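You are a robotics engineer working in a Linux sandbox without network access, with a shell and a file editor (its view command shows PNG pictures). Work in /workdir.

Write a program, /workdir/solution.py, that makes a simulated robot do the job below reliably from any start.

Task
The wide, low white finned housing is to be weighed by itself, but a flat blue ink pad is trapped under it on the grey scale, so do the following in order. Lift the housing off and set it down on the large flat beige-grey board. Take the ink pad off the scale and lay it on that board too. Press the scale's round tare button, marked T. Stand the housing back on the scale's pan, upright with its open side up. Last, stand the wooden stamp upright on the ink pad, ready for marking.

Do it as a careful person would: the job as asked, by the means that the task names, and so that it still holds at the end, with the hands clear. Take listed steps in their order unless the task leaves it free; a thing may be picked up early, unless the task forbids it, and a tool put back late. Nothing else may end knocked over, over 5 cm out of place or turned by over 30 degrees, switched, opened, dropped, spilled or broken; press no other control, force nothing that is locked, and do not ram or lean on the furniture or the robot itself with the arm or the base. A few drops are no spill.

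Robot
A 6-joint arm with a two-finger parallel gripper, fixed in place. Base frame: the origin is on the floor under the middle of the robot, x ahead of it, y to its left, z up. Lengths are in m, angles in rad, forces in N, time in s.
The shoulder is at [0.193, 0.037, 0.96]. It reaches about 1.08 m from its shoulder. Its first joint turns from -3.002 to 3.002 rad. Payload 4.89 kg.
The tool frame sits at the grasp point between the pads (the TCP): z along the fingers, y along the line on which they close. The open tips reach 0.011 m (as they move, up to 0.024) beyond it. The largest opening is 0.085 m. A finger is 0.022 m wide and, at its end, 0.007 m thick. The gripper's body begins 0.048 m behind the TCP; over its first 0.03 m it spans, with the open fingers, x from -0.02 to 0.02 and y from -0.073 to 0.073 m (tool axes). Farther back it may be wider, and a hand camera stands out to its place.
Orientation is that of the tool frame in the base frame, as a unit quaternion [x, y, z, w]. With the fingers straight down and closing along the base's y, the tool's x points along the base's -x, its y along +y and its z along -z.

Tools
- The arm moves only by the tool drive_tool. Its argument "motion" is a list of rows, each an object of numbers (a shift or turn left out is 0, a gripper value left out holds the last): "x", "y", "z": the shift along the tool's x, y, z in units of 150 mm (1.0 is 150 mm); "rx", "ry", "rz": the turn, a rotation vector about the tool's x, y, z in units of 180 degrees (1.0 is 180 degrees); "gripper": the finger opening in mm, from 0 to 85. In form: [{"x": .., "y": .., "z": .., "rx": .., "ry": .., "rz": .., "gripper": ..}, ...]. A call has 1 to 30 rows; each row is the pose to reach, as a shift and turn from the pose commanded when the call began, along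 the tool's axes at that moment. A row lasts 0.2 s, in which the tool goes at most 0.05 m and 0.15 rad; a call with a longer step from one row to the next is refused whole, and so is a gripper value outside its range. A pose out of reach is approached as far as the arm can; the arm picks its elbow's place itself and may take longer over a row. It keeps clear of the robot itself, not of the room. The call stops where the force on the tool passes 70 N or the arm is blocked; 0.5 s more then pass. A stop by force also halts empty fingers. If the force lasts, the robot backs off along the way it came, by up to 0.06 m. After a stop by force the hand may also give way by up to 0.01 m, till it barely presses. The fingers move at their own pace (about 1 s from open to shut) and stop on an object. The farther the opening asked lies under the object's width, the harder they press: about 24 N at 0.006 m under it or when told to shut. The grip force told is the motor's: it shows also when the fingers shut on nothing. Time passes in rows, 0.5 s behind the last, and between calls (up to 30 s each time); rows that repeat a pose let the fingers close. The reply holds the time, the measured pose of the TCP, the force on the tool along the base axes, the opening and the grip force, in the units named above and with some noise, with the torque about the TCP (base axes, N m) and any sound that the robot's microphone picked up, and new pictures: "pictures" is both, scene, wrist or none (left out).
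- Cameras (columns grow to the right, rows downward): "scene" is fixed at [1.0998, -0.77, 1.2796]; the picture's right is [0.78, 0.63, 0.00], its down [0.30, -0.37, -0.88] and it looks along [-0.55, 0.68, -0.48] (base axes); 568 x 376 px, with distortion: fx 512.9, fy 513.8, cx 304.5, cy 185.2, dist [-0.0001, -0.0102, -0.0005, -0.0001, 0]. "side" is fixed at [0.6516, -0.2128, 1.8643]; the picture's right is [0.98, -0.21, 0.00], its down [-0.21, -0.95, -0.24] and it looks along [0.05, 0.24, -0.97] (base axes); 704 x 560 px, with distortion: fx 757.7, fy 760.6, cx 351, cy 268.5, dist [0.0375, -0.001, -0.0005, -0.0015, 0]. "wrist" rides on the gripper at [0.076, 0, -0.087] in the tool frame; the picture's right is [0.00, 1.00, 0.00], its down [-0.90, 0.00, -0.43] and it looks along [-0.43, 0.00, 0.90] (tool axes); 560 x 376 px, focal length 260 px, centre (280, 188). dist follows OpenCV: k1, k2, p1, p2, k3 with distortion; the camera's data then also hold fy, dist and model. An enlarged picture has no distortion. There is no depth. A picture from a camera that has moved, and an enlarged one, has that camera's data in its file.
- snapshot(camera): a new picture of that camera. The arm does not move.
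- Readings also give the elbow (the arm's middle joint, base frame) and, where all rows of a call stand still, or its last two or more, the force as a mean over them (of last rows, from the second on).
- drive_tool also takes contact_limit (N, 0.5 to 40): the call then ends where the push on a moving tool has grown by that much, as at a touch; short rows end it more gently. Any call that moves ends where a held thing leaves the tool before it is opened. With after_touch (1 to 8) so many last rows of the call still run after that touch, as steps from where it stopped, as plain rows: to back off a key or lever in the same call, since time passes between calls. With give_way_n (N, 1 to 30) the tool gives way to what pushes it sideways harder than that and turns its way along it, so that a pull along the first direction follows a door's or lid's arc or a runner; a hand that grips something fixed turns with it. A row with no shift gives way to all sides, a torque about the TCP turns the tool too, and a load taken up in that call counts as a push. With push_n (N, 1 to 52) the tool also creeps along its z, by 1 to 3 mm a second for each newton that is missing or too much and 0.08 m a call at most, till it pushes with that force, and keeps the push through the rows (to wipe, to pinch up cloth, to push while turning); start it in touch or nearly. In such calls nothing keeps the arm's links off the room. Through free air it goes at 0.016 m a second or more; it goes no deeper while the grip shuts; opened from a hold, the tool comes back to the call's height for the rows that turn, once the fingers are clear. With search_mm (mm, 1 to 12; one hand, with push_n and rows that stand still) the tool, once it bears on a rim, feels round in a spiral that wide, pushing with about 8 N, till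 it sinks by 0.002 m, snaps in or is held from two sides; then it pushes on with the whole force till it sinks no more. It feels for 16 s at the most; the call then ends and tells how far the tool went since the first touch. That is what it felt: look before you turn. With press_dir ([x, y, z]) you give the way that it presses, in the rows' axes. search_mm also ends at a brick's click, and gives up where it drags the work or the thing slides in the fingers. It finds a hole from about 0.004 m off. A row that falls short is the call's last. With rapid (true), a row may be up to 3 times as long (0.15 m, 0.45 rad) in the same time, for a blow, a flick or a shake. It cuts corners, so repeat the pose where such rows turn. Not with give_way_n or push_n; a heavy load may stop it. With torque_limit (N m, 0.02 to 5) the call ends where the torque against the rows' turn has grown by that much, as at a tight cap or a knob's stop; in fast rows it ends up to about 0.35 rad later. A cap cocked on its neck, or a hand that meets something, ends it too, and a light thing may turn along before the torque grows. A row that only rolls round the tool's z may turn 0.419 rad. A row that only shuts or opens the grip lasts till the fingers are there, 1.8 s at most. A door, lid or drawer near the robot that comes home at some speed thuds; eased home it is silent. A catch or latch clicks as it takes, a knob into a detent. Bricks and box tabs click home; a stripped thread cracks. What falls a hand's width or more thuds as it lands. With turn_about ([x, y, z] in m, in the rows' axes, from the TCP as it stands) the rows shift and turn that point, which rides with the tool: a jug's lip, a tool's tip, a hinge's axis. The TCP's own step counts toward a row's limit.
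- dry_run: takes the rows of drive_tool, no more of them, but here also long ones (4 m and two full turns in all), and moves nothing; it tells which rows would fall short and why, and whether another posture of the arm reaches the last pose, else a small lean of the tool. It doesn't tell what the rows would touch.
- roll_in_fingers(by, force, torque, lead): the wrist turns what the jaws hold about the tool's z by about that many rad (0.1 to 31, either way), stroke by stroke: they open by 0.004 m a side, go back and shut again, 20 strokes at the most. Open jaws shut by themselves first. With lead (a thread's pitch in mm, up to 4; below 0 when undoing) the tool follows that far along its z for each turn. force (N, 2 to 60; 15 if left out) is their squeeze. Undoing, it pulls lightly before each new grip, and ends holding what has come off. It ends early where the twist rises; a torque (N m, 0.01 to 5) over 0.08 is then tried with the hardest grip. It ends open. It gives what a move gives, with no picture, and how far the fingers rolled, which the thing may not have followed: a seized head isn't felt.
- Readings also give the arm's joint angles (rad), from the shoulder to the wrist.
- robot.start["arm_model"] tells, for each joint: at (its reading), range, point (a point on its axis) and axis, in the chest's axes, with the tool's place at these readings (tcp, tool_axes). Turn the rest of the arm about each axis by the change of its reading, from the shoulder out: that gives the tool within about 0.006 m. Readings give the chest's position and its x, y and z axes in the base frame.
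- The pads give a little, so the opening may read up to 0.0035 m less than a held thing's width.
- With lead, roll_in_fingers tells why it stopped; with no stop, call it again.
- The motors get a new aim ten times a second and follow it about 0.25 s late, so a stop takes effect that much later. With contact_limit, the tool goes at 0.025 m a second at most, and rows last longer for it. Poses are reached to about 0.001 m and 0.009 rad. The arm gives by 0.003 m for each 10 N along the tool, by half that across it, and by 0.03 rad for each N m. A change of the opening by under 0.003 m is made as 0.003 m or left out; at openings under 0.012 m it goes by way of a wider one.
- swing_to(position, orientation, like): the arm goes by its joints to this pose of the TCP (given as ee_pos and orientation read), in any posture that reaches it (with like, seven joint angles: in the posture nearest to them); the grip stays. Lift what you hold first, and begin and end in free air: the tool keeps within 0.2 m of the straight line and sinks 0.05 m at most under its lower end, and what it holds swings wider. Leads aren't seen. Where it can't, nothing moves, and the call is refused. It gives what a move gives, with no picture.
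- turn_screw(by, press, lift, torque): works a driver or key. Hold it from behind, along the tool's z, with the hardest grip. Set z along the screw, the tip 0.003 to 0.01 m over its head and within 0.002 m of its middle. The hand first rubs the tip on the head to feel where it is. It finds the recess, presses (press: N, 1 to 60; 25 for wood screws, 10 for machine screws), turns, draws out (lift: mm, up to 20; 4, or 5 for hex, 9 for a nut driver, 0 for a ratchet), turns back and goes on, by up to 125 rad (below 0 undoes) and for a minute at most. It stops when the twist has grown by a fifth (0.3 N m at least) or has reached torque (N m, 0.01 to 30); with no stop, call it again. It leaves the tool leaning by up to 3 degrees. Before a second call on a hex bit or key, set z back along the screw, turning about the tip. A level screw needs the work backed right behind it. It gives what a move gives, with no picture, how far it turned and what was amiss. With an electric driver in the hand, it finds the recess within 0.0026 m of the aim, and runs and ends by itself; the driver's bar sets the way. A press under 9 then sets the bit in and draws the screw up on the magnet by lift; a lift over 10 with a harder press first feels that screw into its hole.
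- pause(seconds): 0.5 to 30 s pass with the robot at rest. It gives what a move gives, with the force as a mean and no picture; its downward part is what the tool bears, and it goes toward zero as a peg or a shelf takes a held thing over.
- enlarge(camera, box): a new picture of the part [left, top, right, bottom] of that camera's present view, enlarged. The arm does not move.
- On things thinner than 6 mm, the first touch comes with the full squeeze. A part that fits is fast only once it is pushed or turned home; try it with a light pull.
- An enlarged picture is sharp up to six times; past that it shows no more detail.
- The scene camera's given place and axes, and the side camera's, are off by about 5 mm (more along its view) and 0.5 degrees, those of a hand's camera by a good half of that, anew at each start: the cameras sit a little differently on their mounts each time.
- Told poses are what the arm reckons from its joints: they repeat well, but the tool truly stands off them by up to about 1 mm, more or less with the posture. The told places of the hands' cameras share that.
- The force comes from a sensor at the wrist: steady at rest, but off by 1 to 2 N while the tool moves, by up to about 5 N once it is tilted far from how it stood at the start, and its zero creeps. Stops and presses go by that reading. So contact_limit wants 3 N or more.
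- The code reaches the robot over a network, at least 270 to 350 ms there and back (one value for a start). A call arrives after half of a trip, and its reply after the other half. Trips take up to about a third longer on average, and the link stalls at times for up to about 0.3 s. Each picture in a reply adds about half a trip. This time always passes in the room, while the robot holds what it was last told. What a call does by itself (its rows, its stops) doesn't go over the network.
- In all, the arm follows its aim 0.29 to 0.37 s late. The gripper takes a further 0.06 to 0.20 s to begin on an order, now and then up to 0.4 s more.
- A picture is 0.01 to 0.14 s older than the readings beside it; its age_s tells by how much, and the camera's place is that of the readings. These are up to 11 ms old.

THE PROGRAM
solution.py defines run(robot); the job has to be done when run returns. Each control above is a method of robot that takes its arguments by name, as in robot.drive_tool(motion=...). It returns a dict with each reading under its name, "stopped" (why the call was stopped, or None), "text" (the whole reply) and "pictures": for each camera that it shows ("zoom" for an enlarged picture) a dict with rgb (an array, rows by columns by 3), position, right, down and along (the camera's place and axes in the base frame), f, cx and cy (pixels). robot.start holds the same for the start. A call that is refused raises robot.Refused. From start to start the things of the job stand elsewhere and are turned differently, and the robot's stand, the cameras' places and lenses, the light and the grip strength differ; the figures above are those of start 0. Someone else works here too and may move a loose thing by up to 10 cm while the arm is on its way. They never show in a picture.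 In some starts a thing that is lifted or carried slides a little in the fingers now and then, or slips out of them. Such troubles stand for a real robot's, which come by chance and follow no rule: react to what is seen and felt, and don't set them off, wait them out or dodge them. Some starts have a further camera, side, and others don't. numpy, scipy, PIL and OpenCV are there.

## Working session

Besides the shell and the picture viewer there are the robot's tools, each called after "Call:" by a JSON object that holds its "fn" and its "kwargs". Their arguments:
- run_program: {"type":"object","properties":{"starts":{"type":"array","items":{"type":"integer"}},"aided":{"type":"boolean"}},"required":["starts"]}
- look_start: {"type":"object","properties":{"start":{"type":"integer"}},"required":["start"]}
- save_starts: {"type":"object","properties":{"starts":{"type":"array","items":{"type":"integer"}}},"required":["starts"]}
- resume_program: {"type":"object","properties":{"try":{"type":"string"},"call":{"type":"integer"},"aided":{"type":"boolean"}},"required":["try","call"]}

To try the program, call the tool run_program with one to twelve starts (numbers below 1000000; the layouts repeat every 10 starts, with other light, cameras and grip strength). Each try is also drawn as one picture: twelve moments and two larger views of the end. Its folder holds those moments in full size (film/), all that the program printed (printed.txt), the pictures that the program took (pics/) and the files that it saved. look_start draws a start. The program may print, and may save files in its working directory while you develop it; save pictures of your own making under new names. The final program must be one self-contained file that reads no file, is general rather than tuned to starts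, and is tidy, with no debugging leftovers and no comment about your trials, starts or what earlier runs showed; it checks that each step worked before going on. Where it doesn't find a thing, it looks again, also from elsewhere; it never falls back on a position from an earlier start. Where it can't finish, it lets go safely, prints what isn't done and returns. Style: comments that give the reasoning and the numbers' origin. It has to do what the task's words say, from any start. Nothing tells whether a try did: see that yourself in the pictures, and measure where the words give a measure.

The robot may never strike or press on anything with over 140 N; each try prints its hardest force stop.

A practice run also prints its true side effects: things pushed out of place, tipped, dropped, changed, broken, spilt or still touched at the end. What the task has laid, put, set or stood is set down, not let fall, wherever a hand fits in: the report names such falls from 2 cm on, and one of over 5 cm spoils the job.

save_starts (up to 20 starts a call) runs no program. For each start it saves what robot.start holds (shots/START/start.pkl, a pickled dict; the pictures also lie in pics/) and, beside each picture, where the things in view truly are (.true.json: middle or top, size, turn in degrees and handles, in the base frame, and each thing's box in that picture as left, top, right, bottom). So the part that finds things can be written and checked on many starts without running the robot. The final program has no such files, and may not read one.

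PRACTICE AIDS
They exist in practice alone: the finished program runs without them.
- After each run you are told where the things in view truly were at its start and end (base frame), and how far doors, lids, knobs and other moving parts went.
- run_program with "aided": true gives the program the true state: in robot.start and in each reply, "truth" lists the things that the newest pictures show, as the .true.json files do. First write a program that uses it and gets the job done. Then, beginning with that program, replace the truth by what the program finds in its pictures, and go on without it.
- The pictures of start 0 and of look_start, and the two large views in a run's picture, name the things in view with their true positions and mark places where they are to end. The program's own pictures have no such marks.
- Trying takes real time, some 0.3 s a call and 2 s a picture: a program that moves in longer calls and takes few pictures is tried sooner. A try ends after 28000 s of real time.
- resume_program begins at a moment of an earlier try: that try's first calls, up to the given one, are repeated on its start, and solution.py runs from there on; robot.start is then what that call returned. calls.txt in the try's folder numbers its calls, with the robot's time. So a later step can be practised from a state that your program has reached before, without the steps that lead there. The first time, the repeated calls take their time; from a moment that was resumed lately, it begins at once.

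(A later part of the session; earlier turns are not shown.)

```bash
cd /workdir && sed -n 1,420p dev/p4_job.py
```

```text
# ---------------------------------------------------------------------------- the job

FREE_SPEED, CARRY_SPEED = 0.2, 0.07     # m/s; a thing that slips out at 0.07 lands where it is
STANDOFF = 0.06             # from here the camera sees the whole thing between the fingers
CARRY_GAP = 0.02            # a carried thing clears the ground by this, so a slip is a short fall
ROUTE_STEP, LEG = 0.008, 10     # a route's poses are this far apart; a leg has so many of them
MOST_LEAN = np.radians(62)  # farther, and the wrist nears the pose where two of its axes align
ATTEMPTS = 6


class Job:
    def __init__(self, robot):
        self.arm = Arm(robot)
        self.eye = Eye(robot)
        self.things = {}                # name: pose where it was last seen
        self.table = USUAL_TABLE_HEIGHT
        self.held = None                # name of the thing in the fingers
        self.in_hand = None             # its pose in the tool frame
        self.width = 0.0                # the width of what the fingers last went for
        self.bad_takes = []             # tool poses from which taking a thing has failed

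    # ------------------------------------------------------------ free space

    def ground(self, points, radius=0.0, without=None):
        """Height of the highest known thing within radius of each point, seen from above."""
        height = np.full(points.shape[:-1], self.table)
        for name, pose in self.things.items():
            if name not in (without, self.held):
                near = distance_to(name, pose, points) < radius
                height = np.where(near, np.maximum(height, top_of(name, pose)), height)
        if "scale" in self.things:
            button = transform(self.things["scale"], BUTTON)
            near = np.linalg.norm(points[..., :2] - button[:2], axis=-1) < BUTTON_RADIUS + radius
            # Counted 0.003 m higher than it is, so that nothing brushes it.
            height = np.where(near, np.maximum(height, button[2] + 0.003), height)
        return height

    def headroom(self, tools, opening, margin, without=None):
        """For tool poses: the least height of hand and wrist over what is under them."""
        balls = hand_balls(opening)
        centres = tools[:, None, :3, 3] + np.einsum("nij,bj->nbi", tools[:, :3, :3], balls[:, :3])
        centres = np.concatenate([centres, self.arm.posture(tools)[2][:, None]], axis=1)
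        radii = np.r_[balls[:, 3], self.arm.JOINT_RADIUS]
        return (centres[..., 2] - radii - self.ground(centres, radii + margin, without)).min(axis=1)

    def load_points(self, tools):
        """Where the held thing's outline and inside would be at these tool poses."""
        points = hull_points(self.held)
        middle = points.mean(axis=0)
        points = np.r_[points, (points + np.roll(points, 1, axis=0)) / 2,
                       (points + middle * (1, 1, 0) + points * (0, 0, 1)) / 2]
        return np.array([transform(tool @ self.in_hand, points) for tool in tools])

    def route(self, goal, bulge=0.0):
        """Poses to goal, bowed sideways by bulge and raised just enough to clear all things."""
        start, end = self.arm.coordinates(self.arm.pose), self.arm.coordinates(goal)
        level = end[:2] - start[:2]
        length = np.linalg.norm(level) + abs(bulge) + 0.1 * np.linalg.norm(end[3:] - start[3:])
        share = np.linspace(0, 1, 2 + int(length / ROUTE_STEP))[:, None]
        line = start + share * (end - start)
        sideways = np.array([-level[1], level[0]]) / max(np.linalg.norm(level), 1e-6)
        line[:, :2] += bulge * np.sin(np.pi * share) * sideways
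        tools = np.array([hand_pose(row[:3], *row[3:]) for row in line])
        if self.held:
            points = self.load_points(tools)
            room = np.minimum((points[..., 2] - self.ground(points, 0.012)).min(axis=1),
                              self.headroom(tools, self.arm.opening, 0.01))
            needed = line[:, 2] + CARRY_GAP - room
        else:
            needed = line[:, 2] + np.maximum(0.02 - self.headroom(tools, OPEN, 0.02), 0)
        # Ramps of 1 in 1 lead up to each rise and down from it.
        tools[:, 2, 3] = (needed - length * np.abs(share - share.T)).max(axis=1)
        return tools

    def travel(self, goal, opening):
        """Take the empty hand to goal, over everything on the way."""
        for _ in range(2):
            if self.arm.follow([*self.route(goal), goal], FREE_SPEED, opening):
                return
            # The straight way left the arm's reach, or met something: start again from high up.
            why = self.arm.reading["stopped"]
            self.arm.follow([backed_off(self.arm.pose, STANDOFF)], FREE_SPEED / 2)
            high = self.arm.shoulder * (1, 1, 0) + (0.45, 0, self.table + 0.3)
            self.arm.follow(self.route(hand_pose(high)), FREE_SPEED)
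        raise Unfinished(f"the arm was stopped on its way: {why}")

    def carry_route(self, goal):
        """The low way to goal: round tall things rather than over them, and clear of the stamp."""
        def cost(bulge):
            tools = self.route(goal, bulge)
            points = self.load_points(tools)
            value = abs(bulge) + 10 * points[..., 2].min(axis=1).max()
            value += 10 * (not self.arm.reaches(tools[1:]).all())
            # The table ends on the robot's side, so stay at least as far out as the two ends.
            value += 10 * max(0, tools[[0, -1], 0, 3].min() - 0.03 - tools[:, 0, 3].min())
            if self.held != "stamp":
                gap = distance_to("stamp", self.things["stamp"], points).min(axis=1)
                value += 4 * np.maximum(0.05 - gap, 0).mean()
            # A thing that came down on the tare button would press it.
            button = transform(self.things["scale"], BUTTON)
            return value + 0.2 * (np.linalg.norm(points[..., :2] - button[:2], axis=-1).min() < 0.02)
        far = np.linalg.norm(goal[:2, 3] - self.arm.pose[:2, 3]) > 0.05
        return self.route(goal, min(np.linspace(-0.18, 0.18, 13), key=cost) if far else 0.0)

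    # ------------------------------------------------------------ looking

    def picture(self):
        return self.eye.picture(self.arm.opening)

    def look_at(self, target, distance, yaw=None, lean=0.0):
        """Take a picture with target in its upper half, which the fingers leave free.

        The hand stands as nearly at yaw and lean as it can; None if nothing is in reach.
        """
        if yaw is None:
            yaw = self.arm.coordinates(self.arm.pose)[3]
        # In the tool frame: on a line from the camera that is 10 degrees off the fingers.
        seen_at = self.eye.mount[:3, 3] + distance * np.array([-0.17, 0, 0.98])
        choices = sorted(((turn, more) for turn in turns(16) for more in np.radians(range(-45, 46, 15))),
                         key=lambda choice: 0.3 * abs(choice[0]) + max(choice[1], -0.6 * choice[1]))
        tools = np.array([hand_pose(target, yaw + turn, lean + more) @ frame(-seen_at)
                          for turn, more in choices])
        good = self.arm.reaches(tools) & (self.headroom(tools, OPEN, 0.02) > 0.03)
        if not good.any():
            return None
        self.travel(tools[good][0], OPEN)
        return self.picture()

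    def find(self, name, view):
        """Pose of a thing at rest in a picture, or None."""
        last = self.things.get(name)
        # Only what is higher than the thing can hide it; of the stamp, higher than its block.
        top = self.table + (0.02 if name == "stamp" else SIZE[name][2])
        if last is not None and name != "stamp":
            top = top_of(name, last)
        others = {other: pose for other, pose in self.things.items()
                  if other != name and top_of(other, pose) > top + 0.003}
        if name == "stamp":
            pose = find_stamp(view, {other: pose for other, pose in others.items()
                                     if other in ("housing", self.held)},
                              lambda place: self.ground(place, without=name))
        else:
            pose = find_flat(name, view, view.unhidden(others), last, self.table)
        # Within what one picture can tell, a thing is level and stands on what is under it.
        if pose is not None and tilt_of(pose) < np.radians(3.5):
            middle = middle_of(name, pose)
            pose = upright(middle - (0, 0, SIZE[name][2] / 2), yaw_of(pose))
            floor = self.ground(middle, without=name)
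            if abs(pose[2, 3] - floor) < 0.004:
                pose[2, 3] = floor
        return pose

    def spot(self, name, view):
        """Find a thing in a picture and note where it is. False if it is not seen."""
        pose = self.find(name, view)
        if pose is not None:
            self.things[name] = pose
        return pose is not None

    def notice_moved(self, view, but):
        """Note where the other loose things are now, if the picture shows them moved."""
        moved = False
        for name in ("housing", "pad", "stamp"):
            pose = self.find(name, view) if name != but else None
            if pose is not None and np.linalg.norm(
                    (middle_of(name, pose) - middle_of(name, self.things[name]))[:2]) > 0.006:
                self.things[name], moved = pose, True
        return moved

    def survey(self, names):
        """Look the table over from high up, part by part, until the named things are found."""
        missing = list(names)
        for x, y, distance, yaw in ((0.70, 0.0, 0.58, 0), (0.92, -0.15, 0.50, 0),
                                    (0.65, -0.25, 0.45, 1.5), (0.65, 0.22, 0.50, -1.5),
                                    (0.92, 0.18, 0.45, 0), (0.90, -0.35, 0.40, -1.0),
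                                    (0.55, 0.0, 0.45, 0), (0.78, -0.08, 0.40, 2.5)):
            view = self.look_at(np.array([x, y, self.table]), distance, yaw)
            if view:
                missing = [name for name in missing if not self.spot(name, view)]
            if not missing:
                return
        raise Unfinished("could not find the " + " and the ".join(missing))

    def locate(self, name):
        """Measure a thing from near: where it was, from other sides, then anywhere on the table."""
        distance = {"board": 0.45, "scale": 0.30, "housing": 0.28}.get(name, 0.25)
        yaw = self.arm.coordinates(self.arm.pose)[3]
        for turn, farther in ((0, 1.0), (1.6, 1.3), (-1.6, 1.3), (3.1, 1.6)):
            view = self.look_at(middle_of(name, self.things[name]), distance * farther, yaw + turn)
            if view and self.spot(name, view):
                return
        self.survey([name])

    # ------------------------------------------------------------ choosing the grip and the place

    def usable(self, tools, name, width):
        """Which tool poses are in reach, with their way in, and leave the hand clear of all else."""
        good = -tools[:, 2, 2] > np.cos(MOST_LEAN)
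        for back, opening in ((0, width), (0, approach_opening(width)),
                              (STANDOFF, approach_opening(width))):
            poses = backed_off(tools, back)
            good &= self.arm.reaches(poses) & (self.headroom(poses, opening, 0.004, name) > 0)
        return good

    def effort(self, tool, name, width, yaw):
        """A cost for leaning, for turning away from yaw, and for coming near other things."""
        coordinates = self.arm.coordinates(tool)
        lean = np.hypot(*coordinates[4:])
        crowded = self.headroom(tool[None], approach_opening(width), 0.03, name)[0] < 0
        return lean + 2 * lean ** 2 + 0.15 * abs(coordinates[3] - yaw) + crowded

    def best_release(self, name, goals, grip, width, yaw):
        """(cost, tool pose) of the easiest of the goals for a thing so held; None for none."""
        tools = np.array([goal for goal, _ in goals]).reshape(-1, 4, 4) @ grip
        best = (np.inf, None)
        for index in np.flatnonzero(self.usable(tools, name, width)):
            if goals[index][1] < best[0]:
                cost = goals[index][1] + self.effort(tools[index], name, width, yaw)
                best = min(best, (cost, tools[index]), key=lambda option: option[0])
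        return best

    def plan(self, name, goals):
        """The easiest grip that also allows one of the goals, or None."""
        options = []
        for grip in grips(name):
            take = self.things[name] @ grip.pose
            # Jaws that close on a steep slope would drive the thing into the table.
            if -take[2, 2] > np.cos(MOST_LEAN) and abs(take[2, 1]) < 0.4:
                failures = sum(np.less(difference(take, bad), (0.02, 0.5)).all() for bad in self.bad_takes)
                options.append((grip.cost + 4 * abs(take[2, 1]) + 3 * failures, grip, take))
        yaw = self.arm.coordinates(self.arm.pose)[3]
        best, best_cost = None, np.inf
        for cost, grip, take in sorted(options, key=lambda option: option[0] - option[2][2, 2]):
            if cost + np.arccos(min(-take[2, 2], 1)) >= best_cost or not self.usable(
                    take[None], name, grip.width)[0]:
                continue
            cost += self.effort(take, name, grip.width, yaw)
            if cost < best_cost:
                cost += self.best_release(name, goals, grip.pose, grip.width,
                                          self.arm.coordinates(take)[3])[0]
            if cost < best_cost:
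                best, best_cost = grip, cost
        return best

    def free_places(self, name, radius):
        """Points on the board, well inside its edges, with nothing else within radius."""
        places = transform(self.things["board"], [(x, y, SIZE["board"][2])
                                                  for x in np.linspace(-0.085, 0.085, 5)
                                                  for y in (-0.04, 0, 0.04)])
        return places[self.ground(places, radius, without=name) < places[:, 2] + 0.002]

    def goals(self, name, support):
        """Poses, each with a cost, in which the thing would stand on its support."""
        base = self.things[support]
        if support != "board":
            place = transform(base, SEAT[support])
            # The stamp fits the felt best lengthwise.
            return [(upright(place, yaw_of(base) + yaw), 2 * abs(np.sin(yaw)) * (name == "stamp"))
                    for yaw in turns(24)]
        # The pad gets the end of the board that is nearer to scale and stamp, the housing the other.
        ends = sorted(transform(base, [(-0.085, 0, 0), (0.085, 0, 0)]), key=lambda end: sum(
            np.linalg.norm(end - self.things[other][:3, 3]) for other in ("scale", "stamp")))
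        wish = ends[0 if name == "pad" else 1]
        radius = np.linalg.norm(hull_points(name)[:, :2], axis=1).max()
        return [(upright(place, yaw_of(base) + yaw), 10 * np.linalg.norm(place - wish))
                for place in self.free_places(name, radius + 0.015) for yaw in turns(12)]

    def handier_goals(self, resting):
        """Poses on the board for a lying stamp, from which it can be turned upright next."""
        lying = frame(-middle_of("stamp", resting)) @ resting
        rise = -transform(lying, hull_points("stamp"))[:, 2].min()
        upright_grips = np.array([grip.pose for grip in grips("stamp")
                                  if -grip.pose[2, 2] > np.cos(MOST_LEAN - 0.03)])
        goals = []
        for place in self.free_places("stamp", 0.07):
            for yaw in turns(8):
                goal = upright(place + (0, 0, rise), yaw) @ lying
                takes = goal @ upright_grips
                takes = takes[(np.abs(takes[:, 2, 1]) < 0.15) & (-takes[:, 2, 2] > np.cos(MOST_LEAN))]
                if len(takes):
                    goals.append((goal, 3 * (1 - self.usable(takes, "stamp", 0.027).mean())))
        return goals

    def stands_on(self, name, support):
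        """Whether the last looks show the thing level, and well within its support."""
        pose, base = self.things[name], self.things[support]
        offset = pose[:3, 3] - transform(base, SEAT[support])
        if tilt_of(pose) > np.radians(8) or abs(offset[2]) > 0.007:
            return False
        if support == "board":
            return distance_to(support, base, transform(pose, hull_points(name))).max() < -0.01
        # The pan is 0.14 m wide; the felt leaves the stamp 0.015 m on each side.
        return np.hypot(*offset[:2]) < (0.015 if support == "scale" else 0.012)

    # ------------------------------------------------------------ handling

    def holding(self):
        """Whether the opening fits the thing; the pads give by up to 0.0035 m."""
        return -0.007 < self.arm.opening - self.width < 0.006

    def let_go(self):
        """Open the fingers and draw them out along their length."""
        self.arm.grip(approach_opening(self.width))
        self.held = None
        self.arm.follow([backed_off(self.arm.pose, STANDOFF)], FREE_SPEED / 2)

    def set_down(self):
        """Lower the held thing until it bears on something, and let go. True if it did."""
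        lowest = self.load_points([self.arm.pose])[..., 2].min()
        # 6 N is twice the heaviest thing's weight, and well over the sensor's error.
        touched = self.arm.feel(frame((0, 0, self.table - 0.005 - lowest)) @ self.arm.pose, 6)
        self.things[self.held] = self.arm.pose @ self.in_hand
        kept = self.holding()
        self.let_go()
        return touched and kept

    def pick(self, name, goals):
        """Take hold of the thing in a way that suits one of the goals. False if that failed."""
        looked_from = None
        for _ in range(ATTEMPTS):
            grip = self.plan(name, goals)
            if grip is None:
                return False
            take = self.things[name] @ grip.pose
            if looked_from is not None and np.less(difference(looked_from, take), (0.015, 0.3)).all():
                break
            self.travel(backed_off(take, STANDOFF), approach_opening(grip.width))
            # Someone may have moved things meanwhile, so only a look from right here counts.
            view = self.picture()
            self.notice_moved(view, but=name)
            looked_from = take if self.spot(name, view) else None
            if looked_from is None:
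                self.bad_takes.append(take)
                self.locate(name)
        else:
            return False
        self.width = grip.width
        self.arm.follow([backed_off(take, STANDOFF - 0.01)], FREE_SPEED / 2, approach_opening(grip.width))
        self.arm.feel(take, 5)
        if difference(self.arm.pose, take)[0] < 0.004:
            tool = self.arm.pose
            self.arm.grip(0)
            if self.holding():
                self.held, self.in_hand = name, np.linalg.inv(tool) @ self.things[name]
                return True
        self.bad_takes.append(take)
        self.let_go()
        return False

    def carry(self, goals):
        """Bring the held thing over one of goals(), looking at it and around after each leg.

        False if it is no longer in the fingers as it should be, or cannot get there so held.
        """
        name = self.held
        route, planned = [frame((0, 0, CARRY_GAP)) @ self.arm.pose], False
        for _ in range(40):
            arrived = self.arm.follow(route[:LEG], CARRY_SPEED)
            route = route[LEG:]
            self.things[name] = self.arm.pose @ self.in_hand
            if not self.holding():
                return False
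            view = self.picture()
            in_hand = find_held(name, view, self.in_hand)
            if in_hand is None:
                return False
            # The picture tells its place in the fingers to 0.0015 m and 1.5 degrees.
            middle = frame((0, 0, SIZE[name][2] / 2))
            slid = np.greater(difference(in_hand @ middle, self.in_hand @ middle), (0.003, 0.045)).any()
            if slid:
                self.in_hand = in_hand
                self.things[name] = self.arm.pose @ in_hand
            if self.notice_moved(view, but=name) or slid or not (arrived and planned):
                _, release = self.best_release(name, goals(), np.linalg.inv(self.in_hand), self.width,
                                               self.arm.coordinates(self.arm.pose)[3])
                if release is None:
                    return False
                route, planned = self.carry_route(release), True
            elif len(route) == 0:
                return True
        return False

    def put(self, goals):
        """Carry the held thing to one of goals() and set it down. False if it ended elsewhere."""
        arrived = self.carry(goals)
        # The opening reads true only once the fingers have had time to shut on nothing.
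        if not arrived:
            self.arm.grip(0)
        if self.holding():
            return self.set_down() and arrived
        self.let_go()
        return False

    def transfer(self, name, support):
        """Stand a thing on its support, and see that it does."""
        self.bad_takes = []
        self.locate(support)
        self.locate(name)
        for _ in range(2 * ATTEMPTS):
            goals = partial(self.goals, name, support)
            if self.plan(name, goals()) is None and name == "stamp":
                goals = partial(self.handier_goals, self.things[name])
            set_down = self.pick(name, goals()) and self.put(goals)
            self.locate(name)
            self.locate(support)
            if set_down and self.stands_on(name, support):
                return
        raise Unfinished(f"the {name} could not be stood on the {support}")

    def tare(self):
        """Press the button with the shut fingertips, harder each time, until it clicks."""
        for force in (9, 20, 40):
            self.locate("scale")
            tip = transform(self.things["scale"], BUTTON) + (0, 0, tip_reach(0))
            tools = np.array([hand_pose(tip, yaw) for yaw in turns(8)])
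            tools = tools[self.arm.reaches(tools) & self.arm.reaches(backed_off(tools, STANDOFF))]
            if len(tools) == 0:
                raise Unfinished("the tare button is out of reach")
```

```bash
cd /workdir && sed -n 421,900p dev/p4_job.py
```

```text
            yaw = self.arm.coordinates(self.arm.pose)[3]
            touch = min(tools, key=lambda tool: self.effort(backed_off(tool, 0.01), "scale", 0, yaw))
            self.travel(backed_off(touch, 0.04), 0)
            self.arm.grip(0)
            clicks = self.arm.clicks
            # The button goes 0.002 m, the arm gives 0.0003 m a newton, and 0.003 m is to spare.
            self.arm.feel(backed_off(touch, -0.005 - 0.0003 * force), force)
            self.arm.follow([backed_off(touch, STANDOFF)], FREE_SPEED / 2)
            if self.arm.clicks > clicks:
                return
        raise Unfinished("the tare button did not click")

    # ------------------------------------------------------------ first and last

    def prepare(self):
        """Find the things, and measure the camera's mount and the table's height on the scale."""
        for _ in range(3):
            self.survey(["housing", "scale"])
            # Turning the hand tells the mount's error sideways, leaning it the error in height.
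            views = [self.look_at(middle_of("scale", self.things["scale"]), distance, yaw, lean)
                     for yaw, lean, distance in ((1.4, -0.45, 0.30), (-2.6, -0.4, 0.38),
                                                 (-1.9, 0.2, 0.32), (-0.3, 0, 0.32))]
            views = [view for view in views if view]
            scale = self.eye.calibrate(views, self.things["scale"], self.things["housing"]) if views else None
            if scale is not None:
                break
        else:
            raise Unfinished("the views of the scale do not agree")
        self.things["scale"], self.table = upright(scale[:3, 3], yaw_of(scale)), scale[2, 3]
        self.survey(["housing", "board", "stamp"])
        # The pad cannot be seen yet; the task tells that it is under the housing.
        self.things["pad"] = upright(np.r_[self.things["housing"][:2, 3], self.table + SIZE["scale"][2]],
                                     yaw_of(scale))

    def review(self):
        """Look at the result with the hand clear, and mend what has been disturbed."""
        for _ in range(3):
            for name in ("housing", "scale", "board", "stamp", "pad"):
                self.locate(name)
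            wrong = [pair for pair in (("pad", "board"), ("housing", "scale"), ("stamp", "pad"))
                     if not self.stands_on(*pair)]
            if not wrong:
                return
            if wrong[0][0] == "pad":
                self.transfer("stamp", "board")
            self.transfer(*wrong[0])
        raise Unfinished("things do not stay where they are put")

    def give_up(self):
        """Leave nothing in the fingers, and the hand clear."""
        if self.held:
            self.set_down()
        self.arm.follow([backed_off(self.arm.pose, STANDOFF)], FREE_SPEED / 2)


def run(robot):
    job = Job(robot)
    steps = [("find the things", job.prepare),
             ("set the housing on the board", partial(job.transfer, "housing", "board")),
             ("lay the ink pad on the board", partial(job.transfer, "pad", "board")),
             ("press the tare button", job.tare),
             ("stand the housing on the scale", partial(job.transfer, "housing", "scale")),
             ("stand the stamp on the ink pad", partial(job.transfer, "stamp", "pad")),
             ("check the result", job.review)]
    for index, (_, step) in enumerate(steps):
        try:
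            step()
        except (Unfinished, robot.Refused) as why:
            print(f"Not done ({why}):", "; ".join(text for text, _ in steps[index:]))
            with suppress(robot.Refused):
                job.give_up()
            return
    print("Done: the housing is on the tared scale, and the stamp stands on the pad on the board.")
```

```bash
cd /workdir && ls runs runs/006* | head -40; tail -60 runs/006_start21/trace.txt | cut -c1-220
```

```text
runs:
002_start3
003_start3
004_start0
004_start4
005_start0
005_start1
005_start14
005_start2
005_start3
005_start5
005_start6
005_start7
005_start8
005_start9
006_start20
006_start21

runs/006_start20:
calls.txt
film
film.png
log.pkl
pics
printed.txt
solution.py
trace.txt

runs/006_start21:
calls.txt
film
film.png
log.pkl
pics
printed.txt
solution.py
trace.txt
       picture 32 carry<put
          held housing [0.63, 0.09, 0.805] yaw 3 tilt 2.3 err [0.7, -0.8, -1.0] true tilt 2 change 0.1 mm 0.1 deg
 147.9 carry<put                    [0.707, -0.028, 0.832, 0.821, 0.002, -0.036] Fz -3.0 op 0.0172  
       picture 33 carry<put
          held housing [0.655, 0.018, 0.816] yaw 2 tilt 1.1 err [-0.1, -0.4, -1.4] true tilt 1 change 0.1 mm 0.2 deg
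 150.7 carry<put                    [0.73, -0.1, 0.832, 0.806, 0.002, -0.046] Fz -2.8 op 0.0172  
       picture 34 carry<put
          held housing [0.678, -0.053, 0.815] yaw 1 tilt 0.6 err [0.3, -0.3, -1.4] true tilt 0 change 0.2 mm 0.1 deg
 153.4 carry<put                    [0.749, -0.158, 0.831, 0.797, 0.004, -0.052] Fz -3.0 op 0.0172  
       picture 35 carry<put
          held housing [0.697, -0.112, 0.813] yaw 0 tilt 0.6 err [0.4, -0.5, -1.5] true tilt 0 change 0.2 mm 0.1 deg
 156.4 feel<set_down<put            [0.749, -0.158, 0.811, 0.797, 0.004, -0.052] Fz -2.2 op 0.0172  stopped in row 8: the force on the tool changed by as much as was aske
 158.4 grip<let_go<set_down         [0.748, -0.158, 0.811, 0.797, 0.004, -0.052] Fz -0.3 op 0.0456  
 160.2 let_go<set_down<put          [0.746, -0.156, 0.871, 0.797, 0.004, -0.052] Fz -0.7 op 0.0456  
 162.0 travel<look_at<locate        [0.719, -0.09, 0.981, 0.797, 0.002, -0.005] Fz -0.6 op 0.0853  
      TRUE housing (array([ 0.698, -0.11 ,  0.795]), -87.0, 0)
       picture 36 look_at<locate
          locate housing [0.698, -0.111, 0.794] yaw 1 tilt 0.0 err [0.1, -1.0, -1.0] true tilt 0
 163.7 travel<look_at<locate        [0.698, -0.093, 0.975, 0.795, -0.001, 0.009] Fz -0.2 op 0.0853  
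       picture 37 look_at<locate
          locate scale [0.68, -0.111, 0.767] yaw 0 tilt 0.0 err [0.1, -1.0, -1.9] true tilt 0
 166.8 travel<look_at<locate        [0.801, 0.195, 0.928, 0.795, -0.002, 0.001] Fz -0.6 op 0.0853  
       picture 38 look_at<locate
          locate pad [0.777, 0.17, 0.771] yaw 64 tilt 0.0 err [0.5, -0.3, -1.0] true tilt 0
 170.5 travel<look_at<locate        [1.008, -0.103, 0.951, 0.405, 0.524, -0.002] Fz 0.2 op 0.0853  
       picture 39 look_at<locate
          locate stamp [1.054, -0.085, 0.796] yaw 72 tilt 0.0 err [0.9, -0.7, -1.0] true tilt 0
 175.8 travel<pick                  [1.031, -0.083, 0.876, -0.065, 0.397, -0.001] Fz -0.6 op 0.0552  
       picture 40 pick
          pick stamp [1.054, -0.085, 0.796] yaw 72 tilt 0.0 err [1.1, -1.2, -1.0] true tilt 0
 179.9 pick                         [1.034, -0.085, 0.867, -0.043, 0.386, 0.004] Fz -0.6 op 0.0552  
 183.5 feel<pick                    [1.054, -0.085, 0.82, -0.041, 0.399, -0.004] Fz -0.1 op 0.0552  
 185.7 grip<pick                    [1.054, -0.085, 0.82, -0.045, 0.399, -0.003] Fz -0.3 op 0.0256  
 187.1 carry<put                    [1.054, -0.085, 0.84, -0.045, 0.399, -0.003] Fz -1.0 op 0.0256  
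       picture 41 carry<put
          held stamp [1.055, -0.086, 0.815] yaw 72 tilt 0.6 err [1.8, -0.6, -2.4] true tilt 0 change 1.5 mm 0.4 deg
 190.7 carry<put                    [1.004, -0.038, 0.841, -0.067, 0.397, -0.007] Fz -1.3 op 0.0256  
       picture 42 carry<put
          held stamp [1.004, -0.039, 0.815] yaw 71 tilt 0.5 err [1.4, -1.7, -2.6] true tilt 0 change 1.5 mm 0.5 deg
 194.2 carry<put                    [0.946, 0.014, 0.84, -0.102, 0.397, 0.0] Fz -0.9 op 0.0256  
       picture 43 carry<put
          held stamp [0.947, 0.013, 0.815] yaw 69 tilt 0.0 err [1.0, -0.9, -2.3] true tilt 0 change 1.3 mm 0.4 deg
          notice_moved pad [1.134, 0.243, 0.784] yaw -2 tilt 17.4 err [357.9, 72.9, 12.4] true tilt 0 BIG
! noticed pad 43
 197.1 grip<put                     [0.946, 0.014, 0.84, -0.102, 0.397, 0.0] Fz -0.9 op 0.0256  
 199.7 feel<set_down<put            [0.946, 0.014, 0.82, -0.104, 0.397, -0.001] Fz 0.9 op 0.0256  stopped in row 7: the force on the tool changed by as much as was aske
 201.5 grip<let_go<set_down         [0.946, 0.014, 0.82, -0.104, 0.397, -0.001] Fz -0.5 op 0.0548  
 203.3 let_go<set_down<put          [0.924, 0.016, 0.875, -0.104, 0.397, -0.001] Fz -0.8 op 0.0548  
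 204.9 travel<look_at<locate        [0.938, 0.015, 0.958, -0.105, 0.265, 0.004] Fz -0.9 op 0.0853  
      TRUE stamp (array([0.946, 0.014, 0.797]), 69.0, 0)
       picture 44 look_at<locate
          locate stamp [0.946, 0.013, 0.796] yaw 68 tilt 0.0 err [-0.2, -0.9, -1.0] true tilt 0
 208.2 travel<look_at<locate        [1.046, 0.253, 0.919, -0.108, 0.783, 0.003] Fz -1.1 op 0.0853  
       picture 45 look_at<locate
          locate pad not seen
! not seen locate pad 45
 211.7 travel<look_at<locate        [1.033, 0.252, 0.932, 0.664, 0.469, -0.008] Fz 0.3 op 0.0853  
Not done (row 1 steps farther than a row can; nothing moved): stand the stamp on the ink pad; check the result
 213.8 give_up                      [1.011, 0.236, 0.986, 0.666, 0.468, -0.006] Fz 0.0 op 0.0848  
! time 213.8 pictures 46 cpu 20 table 0.7590
```

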